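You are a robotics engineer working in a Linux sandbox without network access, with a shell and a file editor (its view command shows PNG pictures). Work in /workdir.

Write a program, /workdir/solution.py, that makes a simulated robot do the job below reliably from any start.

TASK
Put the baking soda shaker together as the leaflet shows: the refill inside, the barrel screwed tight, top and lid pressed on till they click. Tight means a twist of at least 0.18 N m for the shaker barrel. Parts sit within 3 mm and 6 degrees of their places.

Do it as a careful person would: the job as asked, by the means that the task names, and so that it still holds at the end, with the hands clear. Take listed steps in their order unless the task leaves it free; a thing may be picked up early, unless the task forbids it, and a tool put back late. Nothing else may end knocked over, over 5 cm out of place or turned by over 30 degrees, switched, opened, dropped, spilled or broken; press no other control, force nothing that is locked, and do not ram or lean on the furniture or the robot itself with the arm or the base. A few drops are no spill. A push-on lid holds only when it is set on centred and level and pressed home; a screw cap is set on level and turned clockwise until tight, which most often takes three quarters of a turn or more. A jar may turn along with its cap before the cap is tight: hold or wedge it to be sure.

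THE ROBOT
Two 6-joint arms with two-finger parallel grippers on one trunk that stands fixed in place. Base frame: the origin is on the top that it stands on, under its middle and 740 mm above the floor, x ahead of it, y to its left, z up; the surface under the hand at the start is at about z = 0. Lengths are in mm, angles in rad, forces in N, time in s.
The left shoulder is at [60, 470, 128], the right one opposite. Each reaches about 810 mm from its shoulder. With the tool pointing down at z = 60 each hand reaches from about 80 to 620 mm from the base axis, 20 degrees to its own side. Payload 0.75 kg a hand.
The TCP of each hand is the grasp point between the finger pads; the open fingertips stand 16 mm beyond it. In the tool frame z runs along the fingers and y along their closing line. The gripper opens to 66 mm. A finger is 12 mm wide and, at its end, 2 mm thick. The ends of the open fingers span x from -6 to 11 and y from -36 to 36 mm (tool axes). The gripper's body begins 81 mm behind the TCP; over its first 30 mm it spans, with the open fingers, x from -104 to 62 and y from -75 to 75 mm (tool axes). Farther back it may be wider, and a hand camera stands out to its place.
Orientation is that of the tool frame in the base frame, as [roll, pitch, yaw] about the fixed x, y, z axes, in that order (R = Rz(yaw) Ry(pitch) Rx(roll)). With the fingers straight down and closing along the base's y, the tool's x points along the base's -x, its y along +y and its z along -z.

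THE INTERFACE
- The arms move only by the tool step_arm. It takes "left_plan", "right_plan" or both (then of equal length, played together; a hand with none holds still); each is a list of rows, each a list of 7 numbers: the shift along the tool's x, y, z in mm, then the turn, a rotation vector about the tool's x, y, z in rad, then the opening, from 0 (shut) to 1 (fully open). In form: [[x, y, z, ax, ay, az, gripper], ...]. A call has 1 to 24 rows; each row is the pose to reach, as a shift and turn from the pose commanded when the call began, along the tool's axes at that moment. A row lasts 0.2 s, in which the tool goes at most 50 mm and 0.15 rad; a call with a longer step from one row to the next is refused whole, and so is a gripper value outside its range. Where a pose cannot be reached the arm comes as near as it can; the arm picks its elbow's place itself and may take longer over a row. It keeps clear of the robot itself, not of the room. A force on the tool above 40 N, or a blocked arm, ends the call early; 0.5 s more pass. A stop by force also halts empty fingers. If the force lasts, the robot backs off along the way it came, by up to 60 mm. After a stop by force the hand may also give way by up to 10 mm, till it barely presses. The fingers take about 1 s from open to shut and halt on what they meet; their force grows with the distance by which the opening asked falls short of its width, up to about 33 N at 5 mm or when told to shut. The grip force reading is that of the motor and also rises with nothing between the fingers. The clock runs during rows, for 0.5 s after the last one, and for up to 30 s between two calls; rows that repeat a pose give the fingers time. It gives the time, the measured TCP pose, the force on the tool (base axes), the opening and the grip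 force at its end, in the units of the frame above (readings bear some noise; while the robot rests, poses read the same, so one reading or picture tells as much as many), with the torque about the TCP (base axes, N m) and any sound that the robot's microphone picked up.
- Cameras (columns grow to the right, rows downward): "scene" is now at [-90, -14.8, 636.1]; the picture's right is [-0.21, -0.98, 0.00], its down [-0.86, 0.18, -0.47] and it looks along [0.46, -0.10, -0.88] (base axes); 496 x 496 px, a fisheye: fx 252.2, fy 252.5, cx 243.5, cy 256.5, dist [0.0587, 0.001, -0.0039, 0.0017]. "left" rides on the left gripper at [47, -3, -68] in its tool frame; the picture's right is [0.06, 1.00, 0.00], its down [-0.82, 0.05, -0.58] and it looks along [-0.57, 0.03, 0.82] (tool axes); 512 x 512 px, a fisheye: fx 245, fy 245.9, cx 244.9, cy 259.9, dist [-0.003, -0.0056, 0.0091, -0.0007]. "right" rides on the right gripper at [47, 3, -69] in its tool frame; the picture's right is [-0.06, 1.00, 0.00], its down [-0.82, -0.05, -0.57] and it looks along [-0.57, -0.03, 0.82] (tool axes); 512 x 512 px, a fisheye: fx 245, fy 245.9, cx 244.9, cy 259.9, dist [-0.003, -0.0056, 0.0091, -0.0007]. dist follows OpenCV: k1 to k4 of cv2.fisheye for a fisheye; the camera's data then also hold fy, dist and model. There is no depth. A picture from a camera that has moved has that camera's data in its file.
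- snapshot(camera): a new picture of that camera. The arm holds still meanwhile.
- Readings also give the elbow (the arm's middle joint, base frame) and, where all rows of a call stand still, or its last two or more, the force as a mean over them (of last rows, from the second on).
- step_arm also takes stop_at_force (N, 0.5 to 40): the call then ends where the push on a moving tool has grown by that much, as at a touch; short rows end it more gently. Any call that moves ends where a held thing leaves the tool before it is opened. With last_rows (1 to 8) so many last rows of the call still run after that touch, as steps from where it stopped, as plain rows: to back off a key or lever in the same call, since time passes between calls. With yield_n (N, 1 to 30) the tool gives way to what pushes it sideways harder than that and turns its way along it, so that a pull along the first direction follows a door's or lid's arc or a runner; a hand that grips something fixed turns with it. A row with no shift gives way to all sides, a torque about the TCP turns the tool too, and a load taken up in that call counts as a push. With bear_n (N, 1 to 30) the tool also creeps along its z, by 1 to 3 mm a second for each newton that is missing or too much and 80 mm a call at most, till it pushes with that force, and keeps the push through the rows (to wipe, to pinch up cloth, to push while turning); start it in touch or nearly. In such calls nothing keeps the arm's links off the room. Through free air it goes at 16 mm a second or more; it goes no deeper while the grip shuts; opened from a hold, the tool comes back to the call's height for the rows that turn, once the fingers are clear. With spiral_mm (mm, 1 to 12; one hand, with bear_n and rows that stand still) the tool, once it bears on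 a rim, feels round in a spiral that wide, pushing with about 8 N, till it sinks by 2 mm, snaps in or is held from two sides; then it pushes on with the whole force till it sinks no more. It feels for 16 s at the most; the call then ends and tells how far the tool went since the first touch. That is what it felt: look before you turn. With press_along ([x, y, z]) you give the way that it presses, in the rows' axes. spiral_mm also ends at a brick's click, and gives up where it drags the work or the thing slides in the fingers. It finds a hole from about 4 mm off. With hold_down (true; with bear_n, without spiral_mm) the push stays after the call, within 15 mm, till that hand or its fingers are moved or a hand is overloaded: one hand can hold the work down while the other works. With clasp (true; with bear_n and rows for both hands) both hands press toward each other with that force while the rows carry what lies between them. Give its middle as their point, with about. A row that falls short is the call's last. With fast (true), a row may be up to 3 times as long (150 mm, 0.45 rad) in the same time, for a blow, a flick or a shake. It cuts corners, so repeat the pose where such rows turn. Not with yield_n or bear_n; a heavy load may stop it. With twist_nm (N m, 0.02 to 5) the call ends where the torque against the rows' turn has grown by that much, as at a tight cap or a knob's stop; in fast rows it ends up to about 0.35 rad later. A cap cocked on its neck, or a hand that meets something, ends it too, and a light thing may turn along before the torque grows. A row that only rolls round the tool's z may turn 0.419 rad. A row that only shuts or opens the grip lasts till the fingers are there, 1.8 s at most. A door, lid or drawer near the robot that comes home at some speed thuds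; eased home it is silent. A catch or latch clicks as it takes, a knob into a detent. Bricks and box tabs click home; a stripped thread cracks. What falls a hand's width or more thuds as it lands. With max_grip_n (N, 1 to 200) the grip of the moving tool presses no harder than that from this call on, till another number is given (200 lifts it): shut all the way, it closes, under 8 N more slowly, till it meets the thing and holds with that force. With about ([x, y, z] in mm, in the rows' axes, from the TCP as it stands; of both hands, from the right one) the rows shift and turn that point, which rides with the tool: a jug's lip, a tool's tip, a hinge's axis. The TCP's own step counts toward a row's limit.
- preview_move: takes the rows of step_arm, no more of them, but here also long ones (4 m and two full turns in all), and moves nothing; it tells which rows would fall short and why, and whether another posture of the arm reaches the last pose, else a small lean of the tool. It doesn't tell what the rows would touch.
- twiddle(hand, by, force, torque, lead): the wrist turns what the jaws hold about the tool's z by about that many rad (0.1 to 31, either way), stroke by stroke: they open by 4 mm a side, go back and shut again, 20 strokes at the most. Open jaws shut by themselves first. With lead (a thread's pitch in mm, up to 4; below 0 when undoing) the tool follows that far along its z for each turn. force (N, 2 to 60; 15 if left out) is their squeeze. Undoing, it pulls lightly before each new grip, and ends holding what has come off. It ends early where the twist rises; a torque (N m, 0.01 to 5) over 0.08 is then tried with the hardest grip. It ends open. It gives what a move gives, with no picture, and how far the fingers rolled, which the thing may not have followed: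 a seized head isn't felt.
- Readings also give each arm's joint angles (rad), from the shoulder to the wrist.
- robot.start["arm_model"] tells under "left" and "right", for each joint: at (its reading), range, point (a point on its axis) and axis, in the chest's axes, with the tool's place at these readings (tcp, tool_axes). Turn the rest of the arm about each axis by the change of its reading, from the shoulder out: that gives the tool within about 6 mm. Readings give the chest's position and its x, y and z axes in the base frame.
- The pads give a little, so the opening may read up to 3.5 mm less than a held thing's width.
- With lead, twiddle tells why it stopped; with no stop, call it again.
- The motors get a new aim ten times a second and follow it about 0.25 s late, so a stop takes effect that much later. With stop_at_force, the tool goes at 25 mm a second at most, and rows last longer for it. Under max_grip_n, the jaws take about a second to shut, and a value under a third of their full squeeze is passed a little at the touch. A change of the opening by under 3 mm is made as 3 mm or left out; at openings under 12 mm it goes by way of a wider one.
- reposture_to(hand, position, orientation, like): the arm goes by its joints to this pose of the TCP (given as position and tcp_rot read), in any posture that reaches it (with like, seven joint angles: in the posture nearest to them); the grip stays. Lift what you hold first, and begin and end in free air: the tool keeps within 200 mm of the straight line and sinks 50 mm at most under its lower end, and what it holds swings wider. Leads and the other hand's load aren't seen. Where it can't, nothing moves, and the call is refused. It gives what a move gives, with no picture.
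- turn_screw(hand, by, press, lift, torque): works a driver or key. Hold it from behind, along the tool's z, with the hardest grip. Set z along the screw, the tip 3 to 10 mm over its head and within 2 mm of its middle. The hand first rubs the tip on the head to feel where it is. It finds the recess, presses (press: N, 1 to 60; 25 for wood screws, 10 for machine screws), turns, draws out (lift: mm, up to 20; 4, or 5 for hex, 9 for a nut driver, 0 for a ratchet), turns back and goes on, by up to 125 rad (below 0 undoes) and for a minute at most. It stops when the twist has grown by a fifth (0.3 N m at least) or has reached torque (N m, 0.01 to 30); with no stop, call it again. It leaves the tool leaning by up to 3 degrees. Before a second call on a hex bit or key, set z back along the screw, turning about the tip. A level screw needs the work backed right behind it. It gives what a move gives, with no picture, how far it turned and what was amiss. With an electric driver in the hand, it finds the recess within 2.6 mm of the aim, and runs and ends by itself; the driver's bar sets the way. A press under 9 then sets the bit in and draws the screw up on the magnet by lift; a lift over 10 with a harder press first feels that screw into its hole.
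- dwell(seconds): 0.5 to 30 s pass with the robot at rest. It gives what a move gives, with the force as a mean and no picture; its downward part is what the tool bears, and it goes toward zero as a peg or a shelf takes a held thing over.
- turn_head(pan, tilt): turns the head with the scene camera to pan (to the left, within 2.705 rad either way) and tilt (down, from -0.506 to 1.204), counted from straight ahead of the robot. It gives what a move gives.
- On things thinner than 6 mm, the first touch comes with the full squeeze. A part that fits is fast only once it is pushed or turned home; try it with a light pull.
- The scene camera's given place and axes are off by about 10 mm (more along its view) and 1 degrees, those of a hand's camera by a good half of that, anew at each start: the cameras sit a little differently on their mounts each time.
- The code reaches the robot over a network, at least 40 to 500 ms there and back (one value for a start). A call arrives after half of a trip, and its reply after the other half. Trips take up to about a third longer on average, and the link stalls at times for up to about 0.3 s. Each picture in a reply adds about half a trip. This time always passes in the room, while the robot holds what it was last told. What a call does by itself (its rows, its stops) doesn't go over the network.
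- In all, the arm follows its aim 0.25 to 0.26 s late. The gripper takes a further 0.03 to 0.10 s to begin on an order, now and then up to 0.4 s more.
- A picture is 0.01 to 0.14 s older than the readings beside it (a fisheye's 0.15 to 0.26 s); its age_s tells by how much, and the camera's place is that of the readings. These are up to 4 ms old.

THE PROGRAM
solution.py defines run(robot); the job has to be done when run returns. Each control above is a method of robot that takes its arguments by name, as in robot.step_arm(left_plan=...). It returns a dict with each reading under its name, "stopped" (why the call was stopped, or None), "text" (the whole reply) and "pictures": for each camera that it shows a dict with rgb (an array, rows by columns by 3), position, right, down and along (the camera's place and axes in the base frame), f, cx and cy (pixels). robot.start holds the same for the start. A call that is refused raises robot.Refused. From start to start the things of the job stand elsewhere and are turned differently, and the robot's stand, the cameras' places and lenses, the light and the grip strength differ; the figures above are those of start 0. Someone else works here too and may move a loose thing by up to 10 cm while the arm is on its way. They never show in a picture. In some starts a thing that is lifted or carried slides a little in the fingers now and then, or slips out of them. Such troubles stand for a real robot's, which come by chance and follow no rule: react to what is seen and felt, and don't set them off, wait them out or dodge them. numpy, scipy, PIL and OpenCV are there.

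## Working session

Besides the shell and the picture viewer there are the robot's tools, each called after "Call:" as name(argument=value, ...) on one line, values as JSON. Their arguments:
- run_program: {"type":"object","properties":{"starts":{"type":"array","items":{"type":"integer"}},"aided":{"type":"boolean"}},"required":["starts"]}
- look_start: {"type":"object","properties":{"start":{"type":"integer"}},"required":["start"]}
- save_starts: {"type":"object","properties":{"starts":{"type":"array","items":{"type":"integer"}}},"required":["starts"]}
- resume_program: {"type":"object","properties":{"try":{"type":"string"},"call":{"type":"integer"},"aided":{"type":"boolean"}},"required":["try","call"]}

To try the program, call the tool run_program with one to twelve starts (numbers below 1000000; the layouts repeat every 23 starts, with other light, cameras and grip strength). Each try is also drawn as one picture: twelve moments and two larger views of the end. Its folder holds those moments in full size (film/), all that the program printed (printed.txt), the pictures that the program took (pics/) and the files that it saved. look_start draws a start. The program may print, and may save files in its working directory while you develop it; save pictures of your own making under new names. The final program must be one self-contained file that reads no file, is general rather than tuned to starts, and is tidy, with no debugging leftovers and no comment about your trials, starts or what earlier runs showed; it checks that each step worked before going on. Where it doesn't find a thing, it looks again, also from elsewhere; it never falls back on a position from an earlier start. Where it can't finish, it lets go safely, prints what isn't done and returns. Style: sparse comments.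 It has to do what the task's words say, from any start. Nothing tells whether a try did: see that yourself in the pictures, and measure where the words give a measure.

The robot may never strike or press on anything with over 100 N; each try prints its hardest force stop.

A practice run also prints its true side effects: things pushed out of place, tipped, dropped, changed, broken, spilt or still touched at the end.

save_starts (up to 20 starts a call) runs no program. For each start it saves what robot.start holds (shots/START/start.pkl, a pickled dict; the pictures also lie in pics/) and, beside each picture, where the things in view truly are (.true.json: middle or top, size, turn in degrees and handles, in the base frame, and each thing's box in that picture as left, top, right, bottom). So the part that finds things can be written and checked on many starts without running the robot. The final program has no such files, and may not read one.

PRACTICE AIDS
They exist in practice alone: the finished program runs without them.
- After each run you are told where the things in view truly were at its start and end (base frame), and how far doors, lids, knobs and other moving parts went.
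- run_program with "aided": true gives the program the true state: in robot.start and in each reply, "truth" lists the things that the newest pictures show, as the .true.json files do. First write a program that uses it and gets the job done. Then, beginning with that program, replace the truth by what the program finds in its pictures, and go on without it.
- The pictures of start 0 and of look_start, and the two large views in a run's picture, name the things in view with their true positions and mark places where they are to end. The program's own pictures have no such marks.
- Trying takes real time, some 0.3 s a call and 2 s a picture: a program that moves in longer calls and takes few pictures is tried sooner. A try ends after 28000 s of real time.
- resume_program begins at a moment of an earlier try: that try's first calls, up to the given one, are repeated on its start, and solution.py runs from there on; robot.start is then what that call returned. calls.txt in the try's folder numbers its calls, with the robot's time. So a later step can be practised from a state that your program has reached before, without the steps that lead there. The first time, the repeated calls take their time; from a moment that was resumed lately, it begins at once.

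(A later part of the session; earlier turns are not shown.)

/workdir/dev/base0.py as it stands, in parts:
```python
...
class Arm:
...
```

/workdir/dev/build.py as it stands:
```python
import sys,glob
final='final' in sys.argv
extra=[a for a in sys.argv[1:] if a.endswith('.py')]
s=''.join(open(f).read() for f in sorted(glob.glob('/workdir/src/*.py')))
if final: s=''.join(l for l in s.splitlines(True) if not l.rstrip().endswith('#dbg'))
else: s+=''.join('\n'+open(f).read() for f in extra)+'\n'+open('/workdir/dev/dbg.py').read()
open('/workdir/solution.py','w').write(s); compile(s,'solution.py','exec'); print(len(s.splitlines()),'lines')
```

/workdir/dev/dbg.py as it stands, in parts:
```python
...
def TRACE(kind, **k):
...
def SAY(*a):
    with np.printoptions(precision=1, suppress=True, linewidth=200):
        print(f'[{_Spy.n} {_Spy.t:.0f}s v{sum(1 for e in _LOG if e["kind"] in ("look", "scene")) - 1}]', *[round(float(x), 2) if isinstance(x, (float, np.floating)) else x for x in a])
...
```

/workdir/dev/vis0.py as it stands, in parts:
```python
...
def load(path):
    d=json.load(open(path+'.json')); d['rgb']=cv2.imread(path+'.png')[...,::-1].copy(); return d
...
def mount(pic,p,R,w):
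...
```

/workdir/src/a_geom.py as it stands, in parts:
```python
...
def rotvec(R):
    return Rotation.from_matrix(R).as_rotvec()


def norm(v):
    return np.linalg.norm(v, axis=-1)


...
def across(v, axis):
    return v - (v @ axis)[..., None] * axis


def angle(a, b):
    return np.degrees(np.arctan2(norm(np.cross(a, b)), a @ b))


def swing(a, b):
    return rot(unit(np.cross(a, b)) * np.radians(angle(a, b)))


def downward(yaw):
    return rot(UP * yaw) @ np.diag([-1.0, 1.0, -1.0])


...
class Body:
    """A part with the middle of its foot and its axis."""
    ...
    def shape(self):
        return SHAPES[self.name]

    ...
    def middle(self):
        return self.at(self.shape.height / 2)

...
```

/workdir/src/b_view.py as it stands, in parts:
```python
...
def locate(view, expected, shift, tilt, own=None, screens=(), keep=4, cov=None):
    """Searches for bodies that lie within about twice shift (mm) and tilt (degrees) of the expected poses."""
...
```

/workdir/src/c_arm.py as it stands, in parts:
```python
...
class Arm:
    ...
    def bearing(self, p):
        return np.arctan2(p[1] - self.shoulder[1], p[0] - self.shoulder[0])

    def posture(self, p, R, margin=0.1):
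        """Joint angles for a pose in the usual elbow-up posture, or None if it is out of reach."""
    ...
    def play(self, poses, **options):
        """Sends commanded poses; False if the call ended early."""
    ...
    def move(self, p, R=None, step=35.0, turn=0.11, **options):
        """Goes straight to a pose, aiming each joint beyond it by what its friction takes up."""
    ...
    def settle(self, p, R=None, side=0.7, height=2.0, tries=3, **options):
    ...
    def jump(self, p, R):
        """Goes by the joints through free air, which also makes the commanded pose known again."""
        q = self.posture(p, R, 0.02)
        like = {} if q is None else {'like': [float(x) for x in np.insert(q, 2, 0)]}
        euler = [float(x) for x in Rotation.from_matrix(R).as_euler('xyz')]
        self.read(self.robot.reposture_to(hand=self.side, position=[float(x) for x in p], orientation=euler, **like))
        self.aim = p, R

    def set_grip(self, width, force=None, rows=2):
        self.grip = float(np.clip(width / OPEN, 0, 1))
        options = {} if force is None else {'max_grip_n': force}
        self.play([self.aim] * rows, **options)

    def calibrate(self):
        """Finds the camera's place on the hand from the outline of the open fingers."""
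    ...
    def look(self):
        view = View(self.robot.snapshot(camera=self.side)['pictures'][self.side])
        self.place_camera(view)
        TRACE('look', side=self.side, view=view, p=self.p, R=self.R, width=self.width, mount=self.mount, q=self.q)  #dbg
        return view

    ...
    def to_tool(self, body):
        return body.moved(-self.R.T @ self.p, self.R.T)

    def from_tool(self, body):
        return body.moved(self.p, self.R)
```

View /workdir/start0/pics/000_scene.png

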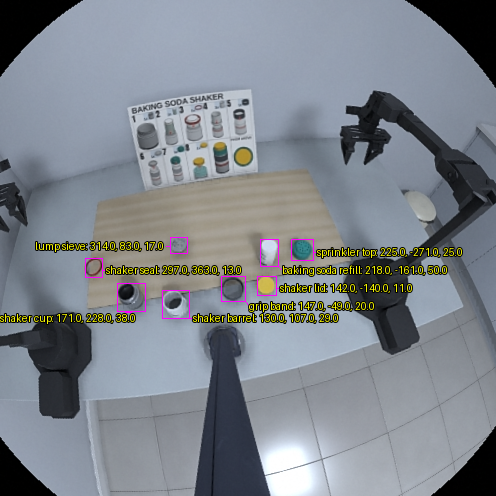

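```bash
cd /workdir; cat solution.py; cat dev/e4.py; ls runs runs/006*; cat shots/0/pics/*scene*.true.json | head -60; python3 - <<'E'
import json,glob
N={'shaker cup':'cup','baking soda refill':'refill','shaker seal':'seal','grip band':'band','lump sieve':'sieve','shaker barrel':'barrel','sprinkler top':'top','shaker lid':'lid','shaker board':'board','shaker leaflet':'leaflet'}
for s in range(23):
    T={}
    for f in glob.glob(f'shots/{s}/pics/*.true.json'):
        d=json.load(open(f))
        for t in (d if isinstance(d,list) else d.get('things',d)): T[N.get(t['name'],t['name'])]=t
    print(s,' '.join(f"{k}({T[k]['centre'][0]:.0f},{T[k]['centre'][1]:.0f},{T[k]['centre'][2]:.0f}|{T[k].get('tilt',0):.0f})" for k in ['cup','refill','seal','barrel','band','sieve','top','lid'] if k in T))
E
```

```text
import numpy as np, pickle, time, json
from scipy.spatial.transform import Rotation as Rot
DOWN = np.diag([-1.,1,-1])
def Rz(a): return Rot.from_rotvec([0,0,a]).as_matrix()
def Ry(a): return Rot.from_rotvec([0,a,0]).as_matrix()
def Rx(a): return Rot.from_rotvec([a,0,0]).as_matrix()
class Arm:
    def __init__(s, robot, side, log):
        s.robot=robot; s.side=side; s.log=log
        s.r=robot.start
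        s.cp,s.cR=s.p.copy(),s.R.copy(); s.g=1.0
    @property
    def p(s): return np.array(s.r[s.side+'_position'])
    @property
    def R(s): return Rot.from_euler('xyz',s.r[s.side+'_tcp_rot']).as_matrix()
    def go(s,p=None,R=None,g=None,step=40,ang=0.13,hold=1,**kw):
        p=s.cp if p is None else np.array(p,float); R=s.cR if R is None else R
        if g is not None: s.g=g
        d=p-s.cp; w=Rot.from_matrix(s.cR.T@R).as_rotvec()
        n=max(1,int(np.ceil(max(np.linalg.norm(d)/step,np.linalg.norm(w)/ang))))
        while n>0:
            m=min(n,22); 
            d=s.cR.T@(p-s.cp); w=Rot.from_matrix(s.cR.T@R).as_rotvec()
            rows=[[*(d*k/n),*(w*k/n),s.g] for k in range(1,m+1)]
            if m==n: rows+= [rows[-1]]*hold
            s.r=s.robot.step_arm(**{s.side+'_plan':[[float(x) for x in r] for r in rows]},**kw)
            s.cp=s.cp+s.cR@(d*m/n); s.cR=s.cR@Rot.from_rotvec(w*m/n).as_matrix()
            n-=m
            s.log.append(('step',s.side,s.cp.copy(),s.cR.copy(),s.r))
            if s.r['stopped'] or 'out of reach' in s.r['text']:
                print('STOP',s.r['stopped'],[l for l in s.r['text'].split('\n') if 'reach' in l]); s.cp,s.cR=s.p,s.R; break
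        if 0: print(s.side,'cmd',s.cp.round(1),'err',(s.p-s.cp).round(1),np.degrees(Rot.from_matrix(s.R@s.cR.T).as_rotvec()).round(1),'F',s.r[s.side+'_ft_force'],'w',s.r[s.side+'_width'],'pics',list(s.r.get('pictures',{})), 't',s.r['time_s'])
        return s.r
    def snap(s,cam=None):
        r=s.robot.snapshot(camera=cam or s.side)
        s.log.append(('snap',s.side,s.cp.copy(),s.cR.copy(),r))
        return r
def run(robot):
    log=[]
    T={t['name']:t for t in robot.start['truth']}
    L=Arm(robot,'left',log); Rr=Arm(robot,'right',log)
    Rr.go([400,-250,120],DOWN); L.go([400,250,120],DOWN)
    for a in (L,Rr):
        for g in (1,0.75,0.5,0.25,0):
            a.go(g=g,hold=5); a.snap()
        a.go(g=1,hold=5); a.go([300,400 if a is L else -400,220],DOWN)
    for name,yaw in (('shaker barrel',-1.5),('lump sieve',1.3)):
        c=np.array(T[name]['centre']); a=L if c[1]>0 else Rr
        d=np.array([np.cos(yaw),np.sin(yaw),0])
        R=Rz(yaw)@Ry(-0.8)@DOWN
        p=c-50*d; p[2]=170
        a.go(p,R); p[2]=110; a.go(p); a.snap(); p[2]=55 if a is L else 42; a.go(p); a.snap()
        p[2]=180; a.go(p)
        a.go([300,400 if a is L else -400,220],DOWN)
    c=np.array(T['shaker cup']['centre'])
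    L.go([c[0],c[1],170],Rz(-1.0)@DOWN)
    for i in range(6):
        L.go([c[0],c[1],125]); L.snap(); L.go([c[0],c[1],100]); L.snap()
    for dx,dy in ((8,0),(0,0),(-8,0),(0,0),(0,8),(0,0),(0,-8),(0,0)):
        L.go([c[0]+dx,c[1]+dy,100]); L.snap()
    for yaw in (-2,-1.5,-0.5,0,0.5):
        L.go([c[0],c[1],110],Rz(yaw)@DOWN); L.snap()
    pickle.dump(log,open('log.pkl','wb'))
def run(robot):
    log=[]
    T={t['name']:t for t in robot.start['truth']}
    L=Arm(robot,'left',log); Rr=Arm(robot,'right',log)
    Rr.go([400,-250,120],DOWN); L.go([400,250,120],DOWN)
    for a in (L,Rr):
        for g in (1,0.75,0.5,0.25,0):
            a.go(g=g,hold=5); a.snap()
        a.go(g=1,hold=5); a.go([300,400 if a is L else -400,220],DOWN)
    for name,yaw in (('shaker barrel',-1.5),('lump sieve',1.3)):
        c=np.array(T[name]['centre']); a=L if c[1]>0 else Rr
        d=np.array([np.cos(yaw),np.sin(yaw),0])
        R=Rz(yaw)@Ry(-0.8)@DOWN
        p=c-50*d; p[2]=170
        a.go(p,R); p[2]=110; a.go(p); a.snap(); p[2]=55 if a is L else 42; a.go(p); a.snap()
        p[2]=180; a.go(p)
        a.go([300,400 if a is L else -400,220],DOWN)
    c=np.array(T['shaker cup']['centre'])
    L.go([c[0],c[1],170],Rz(-1.0)@DOWN)
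    for i in range(6):
        L.go([c[0],c[1],125]); L.snap(); L.go([c[0],c[1],100]); L.snap()
    for dx,dy in ((8,0),(0,0),(-8,0),(0,0),(0,8),(0,0),(0,-8),(0,0)):
        L.go([c[0]+dx,c[1]+dy,100]); L.snap()
    for yaw in (-2,-1.5,-0.5,0,0.5):
        L.go([c[0],c[1],110],Rz(yaw)@DOWN); L.snap()
    pickle.dump(log,open('log.pkl','wb'))
runs:
003_start19
004_start19
005_start7
006_start10

runs/006_start10:
calls.txt
film
film.png
log.pkl
pics
printed.txt
solution.py
{"time_s": 0.0, "things": [{"name": "shaker cup", "centre": [171.0, 228.0, 38.0], "size": [59.0, 59.0, 58.0], "yaw": 101.0, "tilt": 0, "foot_top_z": [9.0, 67.0], "box": [117, 283, 145, 311]}, {"name": "baking soda refill", "centre": [218.0, -161.0, 50.0], "size": [43.0, 43.0, 82.0], "yaw": 105.0, "tilt": 0, "foot_top_z": [9.0, 91.0], "box": [260, 239, 278, 266]}, {"name": "shaker seal", "centre": [297.0, 363.0, 13.0], "size": [59.0, 59.0, 8.0], "yaw": 167.0, "tilt": 0, "foot_top_z": [9.0, 17.0], "box": [85, 258, 102, 277]}, {"name": "grip band", "centre": [147.0, -49.0, 20.0], "size": [60.0, 60.0, 28.0], "yaw": 49.0, "tilt": 12, "foot_top_z": [-2.0, 42.0], "box": [221, 276, 245, 301]}, {"name": "lump sieve", "centre": [314.0, 83.0, 17.0], "size": [53.0, 53.0, 15.0], "yaw": 38.0, "tilt": 0, "foot_top_z": [9.0, 24.0], "box": [170, 237, 187, 253]}, {"name": "shaker barrel", "centre": [130.0, 107.0, 29.0], "size": [59.0, 59.0, 58.0], "yaw": -39.0, "tilt": 0, "foot_top_z": [0.0, 58.0], "box": [162, 290, 189, 318]}, {"name": "sprinkler top", "centre": [225.0, -271.0, 25.0], "size": [60.0, 60.0, 31.0], "yaw": 156.0, "tilt": 0, "foot_top_z": [9.0, 40.0], "box": [291, 239, 313, 260]}, {"name": "shaker lid", "centre": [142.0, -140.0, 11.0], "size": [50.0, 50.0, 12.0], "yaw": -18.0, "tilt": 11, "foot_top_z": [-1.0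, 23.0], "box": [257, 276, 276, 295]}]}0 cup(171,228,38|0) refill(218,-161,50|0) seal(297,363,13|0) barrel(130,107,29|0) band(147,-49,20|12) sieve(314,83,17|0) top(225,-271,25|0) lid(142,-140,11|11)
1 cup(321,-17,38|0) refill(215,-13,50|0) seal(332,158,13|0) barrel(147,170,35|13) band(267,-166,23|0) sieve(322,-361,17|0) top(19,-189,16|0) lid(107,-14,6|0)
2 cup(146,59,35|12) refill(210,314,50|0) seal(197,150,13|0) barrel(302,147,38|0) band(268,39,23|0) sieve(160,-163,15|23) top(248,-339,25|0) lid(306,-118,15|0)
3 cup(167,25,38|0) refill(201,297,50|0) seal(289,154,13|0) barrel(192,148,38|0) band(312,-413,22|17) sieve(299,-84,17|0) top(203,-320,25|0) lid(269,-229,15|0)
4 cup(303,27,38|0) refill(169,335,50|0) seal(310,398,13|0) barrel(66,146,29|0) band(286,-215,23|0) sieve(185,-293,17|0) top(309,-126,25|0) lid(158,-206,15|0)
5 cup(305,149,38|0) refill(102,130,21|90) seal(248,264,13|0) barrel(331,491,38|0) band(207,44,23|0) sieve(145,-95,12|13) top(303,-279,23|15) lid(193,-180,15|0)
6 cup(317,341,38|0) refill(270,241,50|0) seal(191,348,13|0) barrel(152,254,36|17) band(217,12,23|0) sieve(293,-354,17|0) top(206,-259,25|0) lid(189,-160,15|0)
7 cup(148,-104,35|13) refill(290,-80,50|0) seal(231,382,13|0) barrel(272,289,38|0) band(47,-100,14|0) sieve(155,20,14|18) top(284,-241,25|0) lid(258,-351,15|0)
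8 cup(286,-11,38|0) refill(236,195,50|0) seal(238,300,13|0) barrel(139,81,34|10) band(204,-402,23|0) sieve(119,-165,8|0) top(319,-413,25|0) lid(161,-51,14|20)
9 cup(171,-265,38|0) refill(268,97,50|0) seal(224,321,13|0) barrel(106,-32,29|0) band(264,9,23|0) sieve(49,-122,8|0) top(314,-101,25|0) lid(160,58,14|19)
10 cup(276,-10,38|0) refill(168,-16,50|0) seal(312,119,13|0) barrel(213,206,38|0) band(175,-325,23|0) sieve(248,-146,17|0) top(155,-100,23|15) lid(317,-387,15|0)
11 cup(120,55,29|0) refill(210,279,50|0) seal(317,63,13|0) barrel(275,-48,38|0) band(304,-135,23|0) sieve(253,-381,17|0) top(224,-277,25|0) lid(118,-170,6|0)
12 cup(314,41,38|0) refill(96,162,21|90) seal(326,458,13|0) barrel(207,360,38|0) band(154,-15,21|14) sieve(306,-46,17|0) top(283,-257,25|0) lid(169,-108,15|0)
13 cup(137,156,34|10) refill(215,370,50|0) seal(251,240,13|0) barrel(150,260,35|14) band(112,55,14|0) sieve(156,-179,14|20) top(211,-293,25|0) lid(299,-3,15|0)
14 cup(140,-233,34|11) refill(303,105,50|0) seal(306,300,13|0) barrel(150,143,35|14) band(275,-363,23|0) sieve(190,50,17|0) top(249,-243,25|0) lid(252,-104,15|0)
15 cup(224,-26,38|0) refill(164,124,50|0) seal(233,221,13|0) barrel(117,48,29|0) band(129,-95,19|11) sieve(289,81,17|0) top(303,-375,25|0) lid(185,-312,15|0)
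16 cup(220,-106,38|0) refill(318,-165,50|0) seal(239,242,13|0) barrel(152,153,36|15) band(230,-200,23|0) sieve(20,-143,8|0) top(263,-291,25|0) lid(177,45,15|0)
17 cup(297,128,38|0) refill(201,96,50|0) seal(207,324,13|0) barrel(311,405,38|0) band(218,-153,23|0) sieve(40,-102,8|0) top(293,-356,25|0) lid(139,-66,12|14)
18 cup(222,163,38|0) refill(168,19,50|0) seal(313,143,13|0) barrel(146,246,36|15) band(284,-58,23|0) sieve(302,-148,17|0) top(304,-329,25|0) lid(53,-125,6|0)
19 cup(254,125,38|0) refill(256,251,50|0) seal(306,396,13|0) barrel(218,374,38|0) band(280,0,23|0) sieve(197,-228,17|0) top(298,-173,25|0) lid(109,76,6|0)
20 cup(172,140,38|0) refill(89,265,21|90) seal(311,191,13|0) barrel(254,344,38|0) band(250,27,23|0) sieve(309,-159,17|0) top(285,-310,25|0) lid(158,55,13|18)
21 cup(153,47,36|16) refill(289,354,50|0) seal(103,169,4|0) barrel(257,263,38|0) band(212,-82,23|0) sieve(309,151,17|0) top(178,-212,25|0) lid(319,-199,15|0)
22 cup(310,-209,38|0) refill(15,157,41|0) seal(269,186,13|0) barrel(296,25,38|0) band(199,-343,23|0) sieve(310,-110,17|0) top(145,-186,21|11) lid(147,2,11|13)
```

```bash
cd /workdir; ls runs/003*/pics | head -80; cat runs/006*/printed.txt | head -30; cat runs/006*/calls.txt | head; python3 - <<'E'
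import cv2
im=cv2.imread('shots/0/pics/000_scene.png') 
import glob; print(glob.glob('shots/0/pics/*'))
E
```

```text
000_left.json
000_left.png
000_right.json
000_right.png
000_scene.json
000_scene.png
003_left.json
003_left.png
008_left.json
008_left.png
013_left.json
013_left.png
018_right.json
018_right.png
023_right.json
023_right.png
028_left.json
028_left.png
033_right.json
033_right.png
038_left.json
038_left.png
044_left.json
044_left.png
046_left.json
046_left.png
1 1.8 s step_arm
2 4.0 s step_arm
3 5.8 s step_arm
4 5.8 s snapshot
5 7.9 s step_arm
6 8.0 s snapshot
7 10.2 s step_arm
8 10.3 s snapshot
9 12.5 s step_arm
10 12.6 s snapshot
['shots/0/pics/000_scene.png', 'shots/0/pics/000_left.json', 'shots/0/pics/000_left.png', 'shots/0/pics/000_scene.json', 'shots/0/pics/000_scene.true.json', 'shots/0/pics/000_right.true.json', 'shots/0/pics/000_right.png', 'shots/0/pics/000_left.true.json', 'shots/0/pics/000_right.json']
```

```bash
cd /workdir; cat dev/mont.py dev/e1.py dev/e2.py; ls /tmp/*.png
```

```text
import sys
from PIL import Image, ImageDraw
def mont(files,out,cols=4,size=512,crop=None):
    n=len(files); rows=(n+cols-1)//cols
    M=Image.new('RGB',(size*cols,size*rows))
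    for i,f in enumerate(files):
        im=Image.open(f).convert('RGB')
        if crop: im=im.crop(crop)
        im=im.resize((size,size),Image.LANCZOS)
        ImageDraw.Draw(im).text((4,4),f.split('/')[-1],fill=(255,255,0))
        M.paste(im,((i%cols)*size,(i//cols)*size))
    M.save(out)
if __name__=='__main__':
    mont(sys.argv[3:],sys.argv[1],int(sys.argv[2]))
def run(robot):
    log=[]
    print([a for a in dir(robot) if not a.startswith('_')])
    print(robot.start.keys()); print(robot.start.get('truth'))
    T={t['name']:t for t in (robot.start['truth'] if isinstance(robot.start['truth'],list) else robot.start['truth']['things'])}
    L=Arm(robot,'left',log); Rr=Arm(robot,'right',log)
    for name,t in T.items():
        if name in('shaker board','shaker leaflet'): continue
        c=np.array(t['centre']); a=L if c[1]>0 else Rr
        a.go([c[0],c[1],200],DOWN)
        r=a.go([c[0],c[1],t['foot_top_z'][1]+45],DOWN)
        print(r['text'])
        r=a.snap()
        print(name,r.keys())
        a.go([c[0],c[1],200],DOWN)
    Rr.go([350,-400,250],DOWN)
    L.go([350,150,250],DOWN)
    L.go([480,120,150],Ry(-0.6)@DOWN)
    L.snap()
    L.go([480,-20,150],Ry(-0.6)@DOWN)
    L.snap()
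    pickle.dump(log,open('log.pkl','wb'))
def run(robot):
    log=[]
    L=Arm(robot,'left',log); Rr=Arm(robot,'right',log)
    r=robot.preview_move(left_plan=[[0,0,0,0,0,0,1],[0,0,600,0,0,0,1],[-600,0,0,0,0,0,1]]); print(r)
    Rr.go([300,-400,250],DOWN)
    L.go([230,50,200],DOWN)
    r=robot.reposture_to(hand='left',position=[230,20,170],orientation=[np.pi,0,np.pi]); print(r['text'])
    L.r=r; L.cp=np.array([230,20,170.]); L.cR=DOWN
    for i in range(4): L.go(hold=3)
    for ax in range(3):
        e=np.eye(3)[ax]*(1.5 if ax==2 else 1)
        for sgn,n in ((1,8),(-1,12),(1,6)):
            for i in range(n): L.go(L.cp+sgn*e,hold=0)
    for i in range(2): L.go(hold=3)
    r=robot.dwell(seconds=3); print(r['text'])
    pickle.dump(log,open('log.pkl','wb'))
/tmp/a.png
/tmp/b.png
/tmp/leaf.png
/tmp/m0.png
/tmp/m1.png
```

View /tmp/leaf.png

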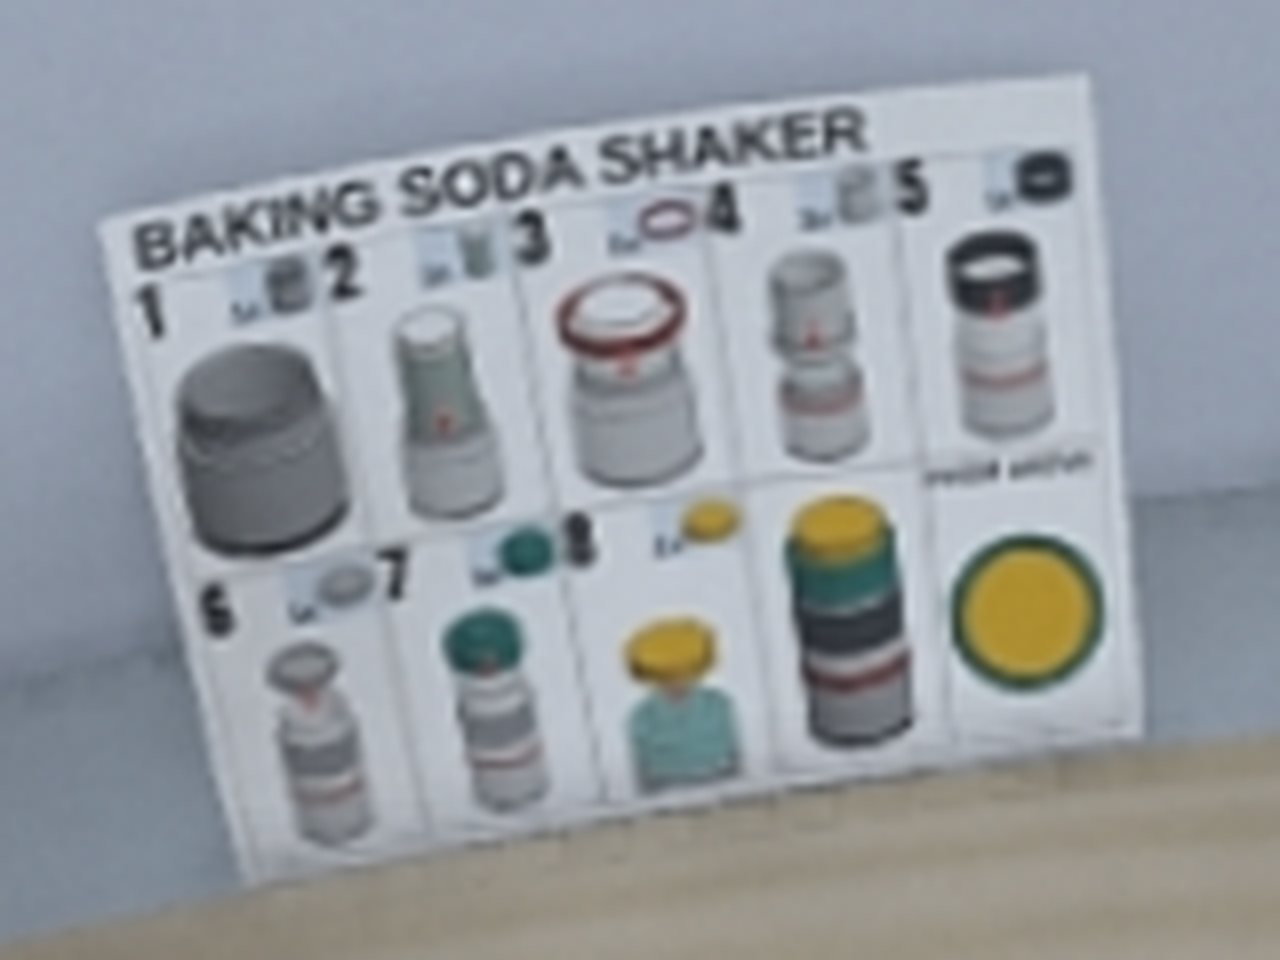

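View /tmp/m0.png

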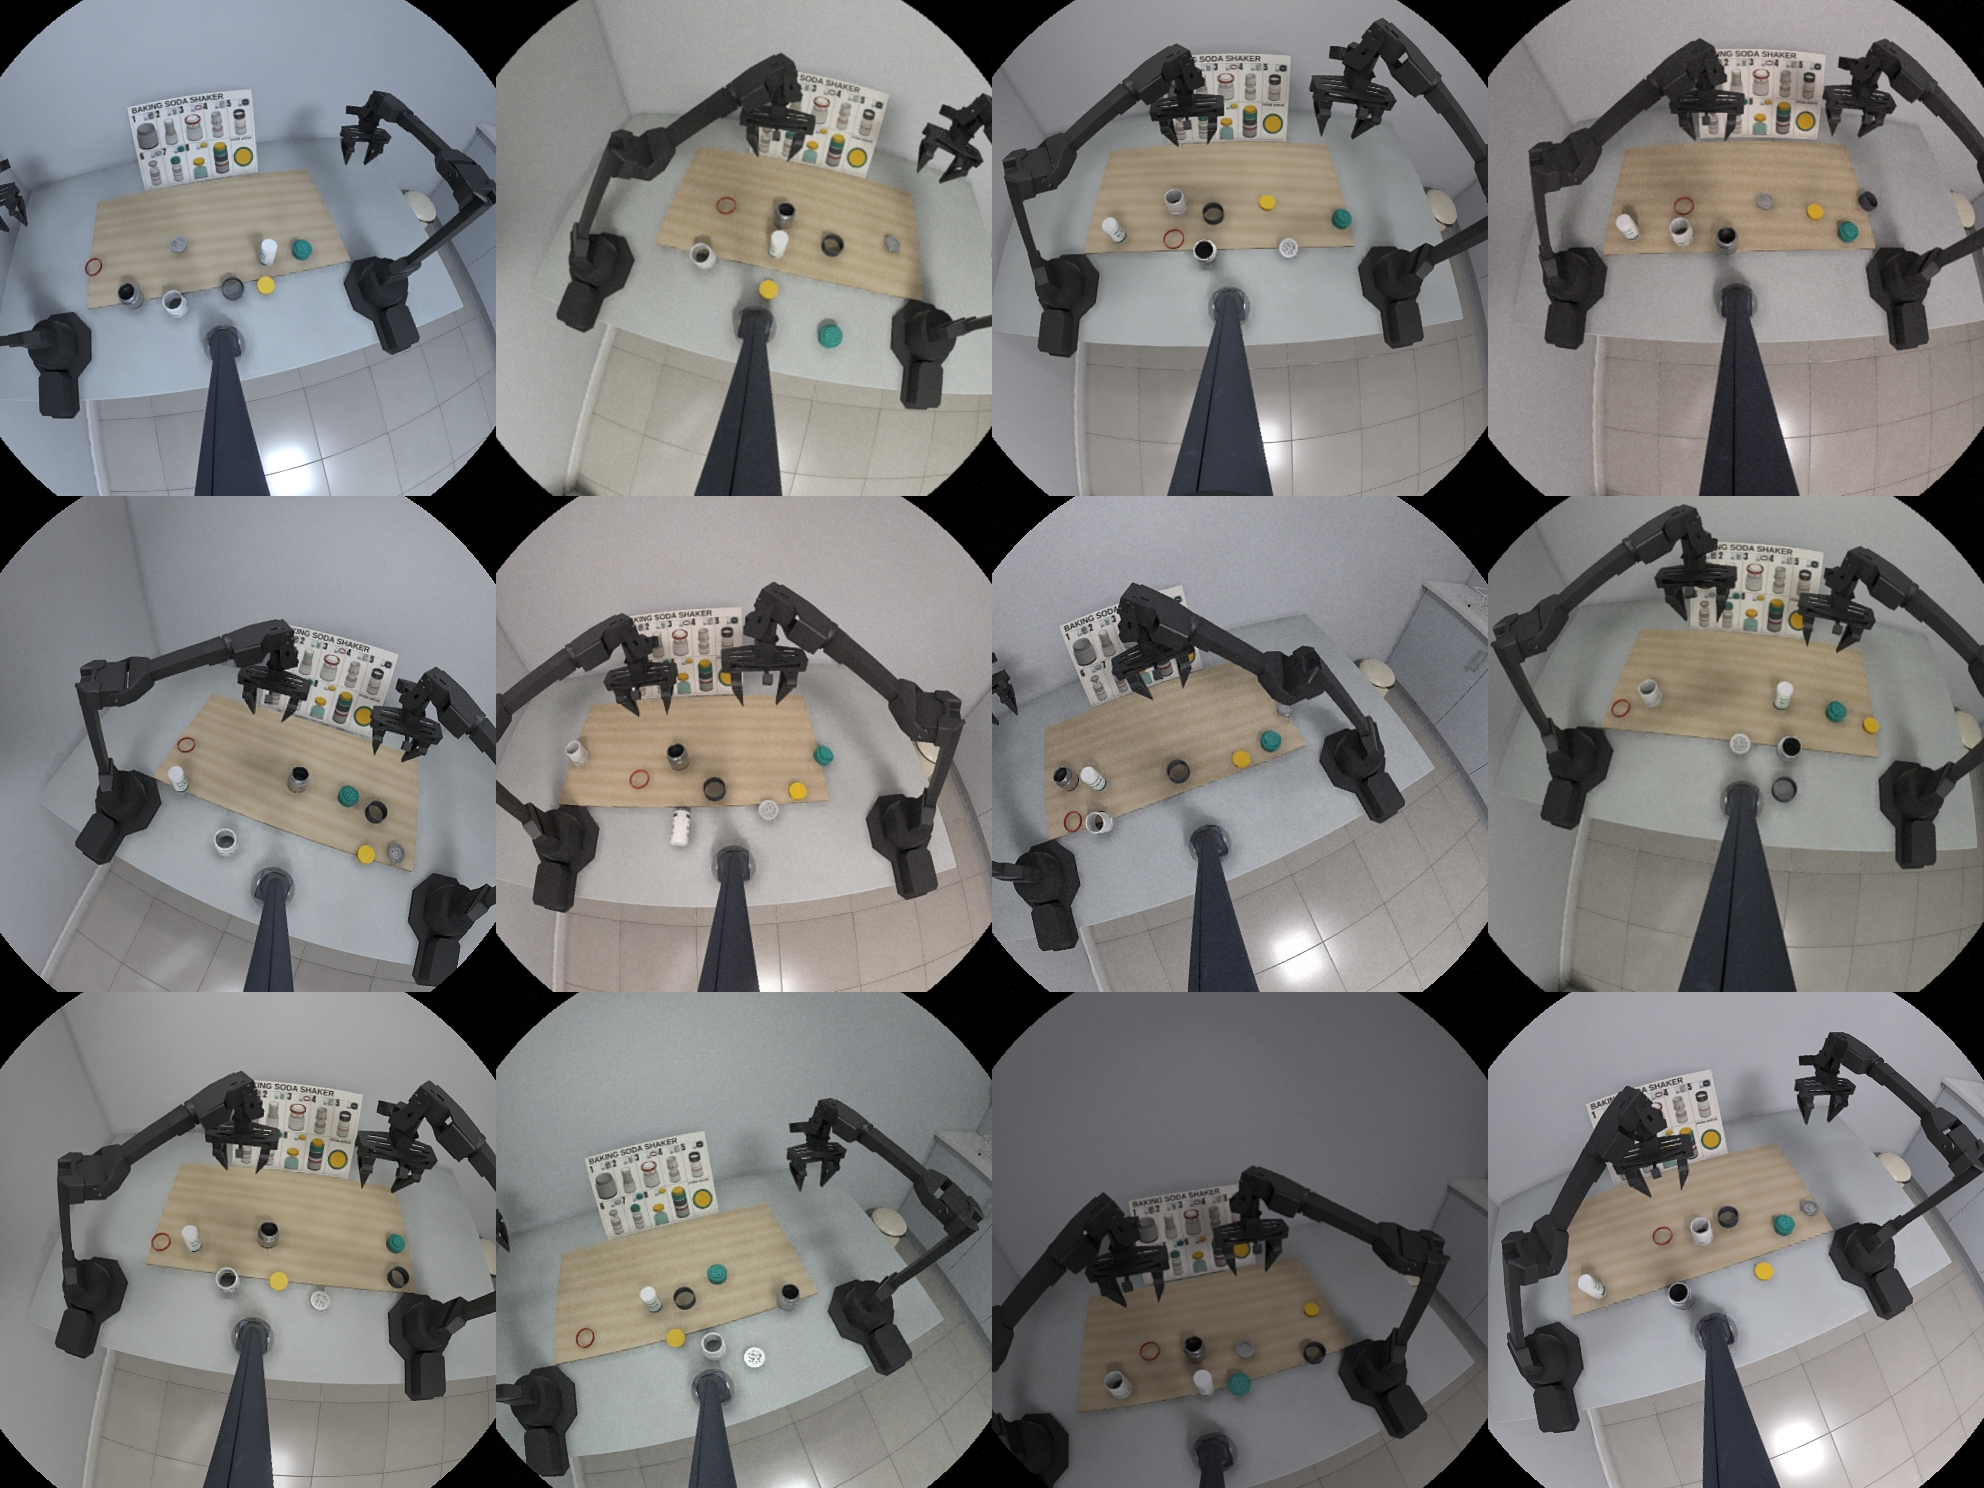

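```bash
cd /workdir; cat > dev/proto.py <<'E'
@dataclass(frozen=True)
class Hold:
    tips: float
    width: float
    force: float
HOLDS = {'cup': Hold(46, 51, 20), 'refill': Hold(64, 43, 8), 'seal': Hold(2.5, 59, 2), 'barrel': Hold(38, 53, 30),
         'band': Hold(14, 60, 6), 'sieve': Hold(9.5, 53, 10), 'top': Hold(10, 60, 20), 'lid': Hold(4, 50, 20)}
PLAY = {'cup': (0.01, 0.01, 0.01), 'refill': (1.0, 2, 0.7), 'seal': (0.8, 2, 0.5), 'barrel': (0.3, 2, 0.3), 'band': (0.8, 2, 0.5),
        'sieve': (0.6, 2, 0.5), 'top': (0.3, 2, 0.3), 'lid': (0.3, 2, 0.3)}
MOUTH = {'refill': 58, 'seal': 58, 'barrel': 58, 'band': 104.8, 'sieve': 104.8, 'top': 112.2, 'lid': 123.2}
BASE = {'refill': 'cup', 'seal': 'cup', 'barrel': 'cup', 'band': 'barrel', 'sieve': 'barrel', 'top': 'barrel', 'lid': 'top'}
NAMES={'shaker cup':'cup','baking soda refill':'refill','shaker seal':'seal','grip band':'band','lump sieve':'sieve','shaker barrel':'barrel','sprinkler top':'top','shaker lid':'lid','shaker board':'board','shaker leaflet':'leaflet'}
LONG={b:a for a,b in NAMES.items()}

def hand_points():
    back = np.linspace(0, 97, 12)
    fingers = [[x, side * y, TIP - t] for t in back for x in (-6 - 0.32 * t, 2, 11 + 0.15 * t)
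               for y in (OPEN / 2 + 1, min(OPEN / 2 + 3 + 0.45 * t, 75)) for side in (1, -1)]
    body = [[x, y, z] for x in np.linspace(-104, 62, 12) for y in np.linspace(-75, 75, 11) for z in (-81, -115)]
    camera = [[x, y, -52] for x in np.linspace(28, 76, 5) for y in np.linspace(-25, 25, 5)]
    return np.array(fingers + body + camera)
HAND = hand_points()

def distance(points, body):
    P = points - body.middle
    side = norm(across(P, body.axis)) - body.shape.radius
    height = abs(P @ body.axis) - body.shape.height / 2
    return np.hypot(np.maximum(side, 0), np.maximum(height, 0)) + np.minimum(np.maximum(side, height), 0)

class Job:
    def __init__(s, robot):
        s.robot = robot
        s.arms = [Arm(robot, side) for side in ('left', 'right')]
        s.stack = []
        s.parts = {}
        s.seen = {}
    def tr(s, name):
        t = s.robot.truth[LONG[name]]; return np.array(t['centre']), t['tilt'], t['yaw']
    def survey(s):
        s.robot.snapshot(camera='scene')
        for n in ORDER:
            if n in [b.name for b in s.stack]: continue
            c, tilt, yaw = s.tr(n)
            axis = np.array([-np.sin(np.radians(tilt)), 0, np.cos(np.radians(tilt))])
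            s.parts[n] = Body(n, c - axis * SHAPES[n].height / 2, axis)
    def park(s, arm):
        if arm.p[2] < 180: arm.move(np.r_[arm.p[:2], 190])
        p = np.array([300, 470 * arm.sign, 230.])
        arm.move(p, downward(0.0), step=45, turn=0.13)
    def plan(s, body):
        others = [b for b in s.parts.values() if b.name != body.name] + s.stack
        options = []
        for arm in s.arms:
            p = body.at(HOLDS[body.name].tips + TIP)
            for roll in np.arange(-2.0, 2.01, 0.2):
                R = swing(UP, body.axis) @ downward(arm.bearing(p) + roll)
                if arm.posture(p, R) is None or arm.posture(p + 70 * body.axis, R) is None: continue
                pts = HAND @ R.T + p
                room = min([distance(pts, b).min() for b in others] + [norm(pts[:, :2]).min() - 45])
                options.append((min(room, 25) - 3 * abs(roll) - 0.03 * norm(p - arm.shoulder), room, roll, arm, R))
        best = max(options, key=lambda o: o[0]); SAY('plan', body.name, best[3].side, 'room', best[1], 'roll', best[2])
        return best[3], best[4]
    def find(s, arm, body, shift, tilt, view=None, screens=()):
        view = view or arm.look()
        fit = locate(view, [body], shift, tilt, screens=screens)
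        TRACE('fit', view=view, bodies=fit.bodies, matches=fit.matches)
        SAY('  find', body.name, 'match', fit.matches[0], 'moved', fit.body.middle - body.middle, 'ang', angle(fit.body.axis, body.axis), 'tool', arm.to_tool(fit.body).foot, 'axis', np.degrees(arm.to_tool(fit.body).axis[:2]), 'true', *s.tr(body.name))
        return fit
    def go(s, arm, p, R=None, **k):
        arm.settle(p, R, **k)
        SAY('  go err', arm.R.T @ (arm.p - p), 'rot', np.degrees(rotvec(arm.R.T @ R)) if R is not None else '', 'F', arm.force)
    def pick(s, name):
        for attempt in range(3):
            body = s.parts[name]; hold = HOLDS[name]; H = body.shape.height
            arm, R = s.plan(body)
            for other in s.arms:
                if other is not arm and abs(other.p[1]) < 400: s.park(other)
            p = body.at(H + TIP + 35)
            high = max(arm.p[2], p[2], 185)
            if arm.p[2] < high - 10: arm.move(np.r_[arm.p[:2], high])
            arm.move(np.r_[p[:2], max(p[2], 185)], R, step=45, turn=0.13)
            s.go(arm, p, R, side=3, height=4)
            fit = s.find(arm, body, 8, 5)
            if fit.matches[0] > 0.4:
                body = fit.body; R = swing(-R[:, 2], body.axis) @ R
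                s.go(arm, body.at(H + TIP + 8), R, side=1.0)
                fit = s.find(arm, body, 2, 2)
                if fit.matches[0] > 0.4: break
            arm.move(np.r_[arm.p[:2], 185]); s.survey()
        body = fit.body; R = swing(-R[:, 2], body.axis) @ R
        s.go(arm, body.at(hold.tips + TIP) - R[:, 0], R, side=1.2, height=1.2, step=12)
        body = s.find(arm, body, 1.5, 1.5).body
        arm.set_grip(0, hold.force, rows=3)
        SAY('grip', name, arm.width, arm.reply[arm.side + '_grip_force'])
        held = arm.to_tool(body); held = replace(held, foot=held.foot * [1, 0, 1])
        held = arm.to_tool(s.find(arm, arm.from_tool(held), 1.5, 2).body)
        arm.move(arm.p + 45 * body.axis, step=15)
        held = arm.to_tool(s.find(arm, arm.from_tool(held), 1.5, 2).body)
        SAY('lifted', name, arm.width)
        del s.parts[name]
        return arm, held
    def pose(s, arm, held, foot, axis, R=None):
        R = arm.R if R is None else R
        R = swing(R @ held.axis, axis) @ R
        return foot - R @ held.foot, R
    def release(s, arm, rise=50):
        arm.set_grip(OPEN, 200, rows=3)
        arm.move(arm.p - rise * arm.R[:, 2], step=15)
    def site(s):
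        best = None
        for x in range(200, 281, 10):
            for y in range(-60, 61, 10):
                room = min(norm(b.middle[:2] - [x, y]) for b in s.parts.values() if b.name != 'cup')
                reach = np.hypot(x - 60, 470 + abs(y))
                score = min(room, 120) - max(reach - 510, 0) * 1.0
                if best is None or score > best[0]: best = score, np.array([x, y, 9.0]), room
        SAY('site', best)
        return best[1]
    def set_cup(s):
        site = s.site()
        arm, held = s.pick('cup')
        R = downward(arm.bearing(site))
        p, R = s.pose(arm, held, site + 110 * UP, UP, R)
        arm.move(np.r_[arm.p[:2], p[2]])
        arm.move(p, R)
        s.go(arm, p - 95 * UP, R, side=2)
        arm.move(arm.p - 25 * UP, step=3, stop_at_force=6)
        SAY('down', arm.p, arm.force, s.tr('cup'))
        cup = arm.from_tool(held)
        s.release(arm, 50)
        cup = s.find(arm, cup, 3, 3).body
        s.stack = [cup]; s.seen[arm.side] = cup
    def see_stack(s, arm, view, stack, shift, tilt, screens=(), own=None):
        fit = locate(view, stack, shift, tilt, own or [PLAY[b.name] for b in stack], screens)
        TRACE('fit', view=view, bodies=fit.bodies, matches=fit.matches)
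        cup = fit.bodies[0]
        SAY('  stack', np.round(fit.matches, 2).tolist(), 'moved', arm.R.T @ (fit.body.top - stack[-1].top), 'ang', angle(cup.axis, stack[0].axis), 'cup', cup.foot, np.degrees(cup.axis[:2]), 'seats', np.array([(b.foot - cup.foot) @ cup.axis for b in fit.bodies]), 'side', np.array([norm(across(b.foot - cup.foot, cup.axis)) for b in fit.bodies]))
        return fit.bodies
    def bring(s, arm, held):
        name = held.name
        stack = s.stack
        height = max((b.top - stack[0].foot) @ stack[0].axis for b in stack)
        cup = stack[0]
        R = downward(arm.bearing(cup.foot) + (2.4 if name == 'barrel' else 0))
        p, R = s.pose(arm, held, cup.at(height + 18), cup.axis, R)
        aside = p - 50 * R[:, 0]
        safe = max(aside[2], 115 + held.foot[2])
        arm.move(np.r_[arm.p[:2], safe])
        arm.move(np.r_[aside[:2], safe], R, step=40)
        s.go(arm, aside, R, side=3, height=3)
        view = arm.look()
        held = arm.to_tool(s.find(arm, arm.from_tool(held), 1.5, 2, view).body)
        stack = s.see_stack(arm, view, stack, 6, 3, [arm.from_tool(held)])
        mouth = MOUTH[name] - SHAPES[BASE[name]].seat
        for level in (height + 8, MOUTH[name] + 4, MOUTH[name] + 4):
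            base = next(b for b in stack if b.name == BASE[name])
            p, R = s.pose(arm, held, base.at(level - SHAPES[base.name].seat), stack[0].axis)
            s.go(arm, p, R, side=0.5, height=1.5, step=15)
            view = arm.look()
            held = arm.to_tool(s.find(arm, arm.from_tool(held), 0.7, 1, view, stack).body)
            stack = s.see_stack(arm, view, stack, 1, 0.5, [arm.from_tool(held)], [(0.1, 0.1, 0.1)] * len(stack))
            base = next(b for b in stack if b.name == BASE[name])
            SAY('  offset', arm.R.T @ (arm.from_tool(held).foot - base.at(mouth)), 'true', s.tr(name)[0] - s.tr(base.name)[0])
        return held, stack, base
    def add(s, name):
        arm, held = s.pick(name)
        held, stack, base = s.bring(arm, held)
        z0 = SHAPES[base.name].seat
        level = MOUTH[name] + 4
        while level > SHAPES[name].seat - 1:
            level = max(level - (7 if level > MOUTH[name] - 8 else 15), SHAPES[name].seat - 1)
            p, R = s.pose(arm, held, base.at(level - z0), stack[0].axis)
            arm.move(p, R, step=4)
            SAY('  down to', level, 'err', arm.R.T @ (arm.p - p), 'F', arm.force, 'w', arm.width)
            held = arm.to_tool(s.find(arm, arm.from_tool(held), 1, 2, None, stack).body)
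            SAY('  foot at', (arm.from_tool(held).foot - base.foot) @ base.axis + z0, 'true', s.tr(name)[0] - s.tr('cup')[0] + UP * (29 - SHAPES[name].height / 2))
            if (arm.p - p) @ UP > 4: break
        if name == 'barrel':
            for k in range(12):
                p, R = arm.aim
                arm.play([(p, R @ rot(UP * 0.1 * i)) for i in range(1, 5)], bear_n=12, twist_nm=0.4)
                s.robot.snapshot(camera='scene')
                SAY('  screw', k, arm.p, 'q', np.round(arm.q[5], 2), 'F', arm.force, 'T', arm.torque.tolist(), 'true', s.tr('barrel'), s.tr('cup'))
                if arm.reply['stopped']: break
        if name in ('top', 'lid'):
            for force in (15, 28):
                arm.play([arm.aim] * 12, bear_n=force)
                held = arm.to_tool(s.find(arm, arm.from_tool(held), 2, 2, None, stack).body)
                SAY('  pressed', force, arm.p, 'F', arm.force, 'true', s.tr(name)[0] - s.tr('cup')[0] + UP * (29 - SHAPES[name].height / 2))
        placed = arm.from_tool(held)
        s.release(arm, max(b.top[2] for b in stack + [placed]) + 15 + TIP - arm.p[2])
        s.stack = s.see_stack(arm, arm.look(), stack + [placed], 2, 1)
        SAY('PLACED', name, 'true', s.tr(name)[0] - s.tr('cup')[0] + UP * (29 - SHAPES[name].height / 2), s.tr(name)[1])

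def run(robot):
    job = Job(robot)
    for arm in job.arms:
        SAY('cal', arm.calibrate(), arm.mount[0])
        arm.jump(np.array([300, 470 * arm.sign, 230.]), downward(0.0))
    robot.turn_head(pan=0, tilt=1.2)
    job.survey()
    job.set_cup()
    for name in ORDER[1:]:
        job.add(name)
    for arm in job.arms: job.park(arm)
E
python3 dev/build.py dev/proto.py
```

```text
782 lines
```

Call:
run_program(starts=[19], aided=true)

```text
start 19: the program ran to its end; ended at 55 s after 43 calls; force stops 0; side effects: sh refill is still touched; picture: runs/007_start19/film.png
truly, at the start (base frame, mm): shaker cup middle [254.0, 125.0, 38.0], turned 15.0 degrees; baking soda refill middle [256.0, 251.0, 50.0], turned 135.0 degrees; shaker seal middle [306.0, 396.0, 13.0], turned -92.0 degrees; grip band middle [280.0, 0.0, 23.0], turned -22.0 degrees; lump sieve middle [197.0, -228.0, 17.0], turned 31.0 degrees; shaker barrel middle [218.0, 374.0, 38.0], turned -32.0 degrees; sprinkler top middle [298.0, -173.0, 25.0], turned 11.0 degrees; shaker lid middle [109.0, 76.0, 6.0], turned -167.0 degrees; shaker board middle [357.0, 84.0, 5.0], turned -92.0 degrees; shaker leaflet middle [677.0, 80.0, 133.0], turned -90.0 degrees
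truly, at the end (base frame, mm): shaker cup middle [187.0, -27.0, 38.0], turned 2.0 degrees; baking soda refill middle [255.0, 251.0, 157.0], turned 134.0 degrees; shaker seal middle [306.0, 396.0, 13.0], turned -92.0 degrees; grip band middle [280.0, 0.0, 23.0], turned -22.0 degrees; lump sieve middle [197.0, -228.0, 17.0], turned 31.0 degrees; shaker barrel middle [218.0, 374.0, 38.0], turned -32.0 degrees; sprinkler top middle [298.0, -173.0, 25.0], turned 11.0 degrees; shaker lid middle [109.0, 76.0, 6.0], turned -167.0 degrees; shaker board middle [357.0, 84.0, 5.0], turned -92.0 degrees
]   find cup match 0.55 moved [ 0.  -0.  -0.1] ang 0.35 tool [ 0.9 -0.7 64.9] axis [-1.9  1. ] true [250. 126.  82.] 1 15.0
[20 23s v4] lifted cup 50.5
[24 30s v4]   go err [-0.7 -1.5  1.7] rot [-0.1  0.1 -0.2] F [0.  0.2 0.2]
[25 32s v4]   < step_arm stopped in row 9 (left hand): the force on the tool changed by as much as was asked; the commanded pose now lies on the row's line, as far along as the tool got ["stopped in row 9 (left hand): the force on the tool changed by as much as was asked; the commanded pose now lies on the row's line, as far along as the tool got"]
[25 32s v4] down [197.3 -21.3  74. ] [-3.2 12.5 -3.2] (array([189., -27.,  41.]), 2, 1.0)
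[28 36s v5]   find cup match 0.69 moved [ 1.6  3.3 -2.2] ang 3.7 tool [  4.    3.8 112.3] axis [-2.5 -2.3] true [187. -27.  38.] 0 2.0
[28 36s v5] plan refill left room 76.8 roll -0.0
[31 41s v5]   go err [ 0.9 -0.8  0.2] rot [ 0.1 -0.3 -0.1] F [ 0.8 -0.5  4.6]
[32 41s v6]   find refill match 0.65 moved [ 9.8 10.7 -4.3] ang 4.29 tool [  1.6  17.7 137. ] axis [-2.  -3.5] true [256. 251.  50.] 0 135.0
[33 43s v6]   go err [ 0.6 -0.2  1.2] rot [-0.3 -0.2  0.5] F [ 0.3 -0.5  4.5]
[34 43s v7]   find refill match 0.61 moved [-0.8 -2.2  0.1] ang 1.61 tool [ -1.3  -2.3 104.5] axis [-0.9  1. ] true [256. 251.  50.] 0 135.0
[37 48s v7]   go err [ 0.7  0.5 -1. ] rot [-0.   0.2  0. ] F [ 6.5 -5.6 -0.5]
[38 48s v8]   find refill match 0.61 moved [-0.5 -2.3  0. ] ang 0.88 tool [-1.1 -3.  80.8] axis [0.2 0.8] true [256. 251.  50.] 0 135.0
[39 51s v8] grip refill 42.5 9.3
[40 51s v9]   find refill match 0.63 moved [-1.6  0.9  1.3] ang 1.49 tool [ 0.8 -0.2 79.2] axis [-1.2  0.4] true [257. 252.  50.] 1 135.0
[42 53s v10]   find refill match 0.67 moved [ 0.  -0.1  0. ] ang 0.15 tool [ 0.6 -0.3 79.2] axis [-1.1  0.4] true [257. 249.  94.] 1 134.0
[42 53s v10] lifted refill 42.5
Traceback (most recent call last):
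  File "solution.py", line 779, in run
    try: _run(_Spy(robot))
         ~~~~^^^^^^^^^^^^^
  File "solution.py", line 744, in run
    job.add(name)
    ~~~~~~~^^^^^^
  File "solution.py", line 707, in add
    held, stack, base = s.bring(arm, held)
                        ~~~~~~~^^^^^^^^^^^
  File "solution.py", line 689, in bring
    arm.move(np.r_[aside[:2], safe], R, step=40)
    ~~~~~~~~^^^^^^^^^^^^^^^^^^^^^^^^^^^^^^^^^^^^
  File "solution.py", line 448, in move
    raise Failed(f'the {self.side} hand cannot reach {np.round(p)}')
<run_path>.Failed: the left hand cannot reach [207. -71. 194.]

real 43 cpu 3
```

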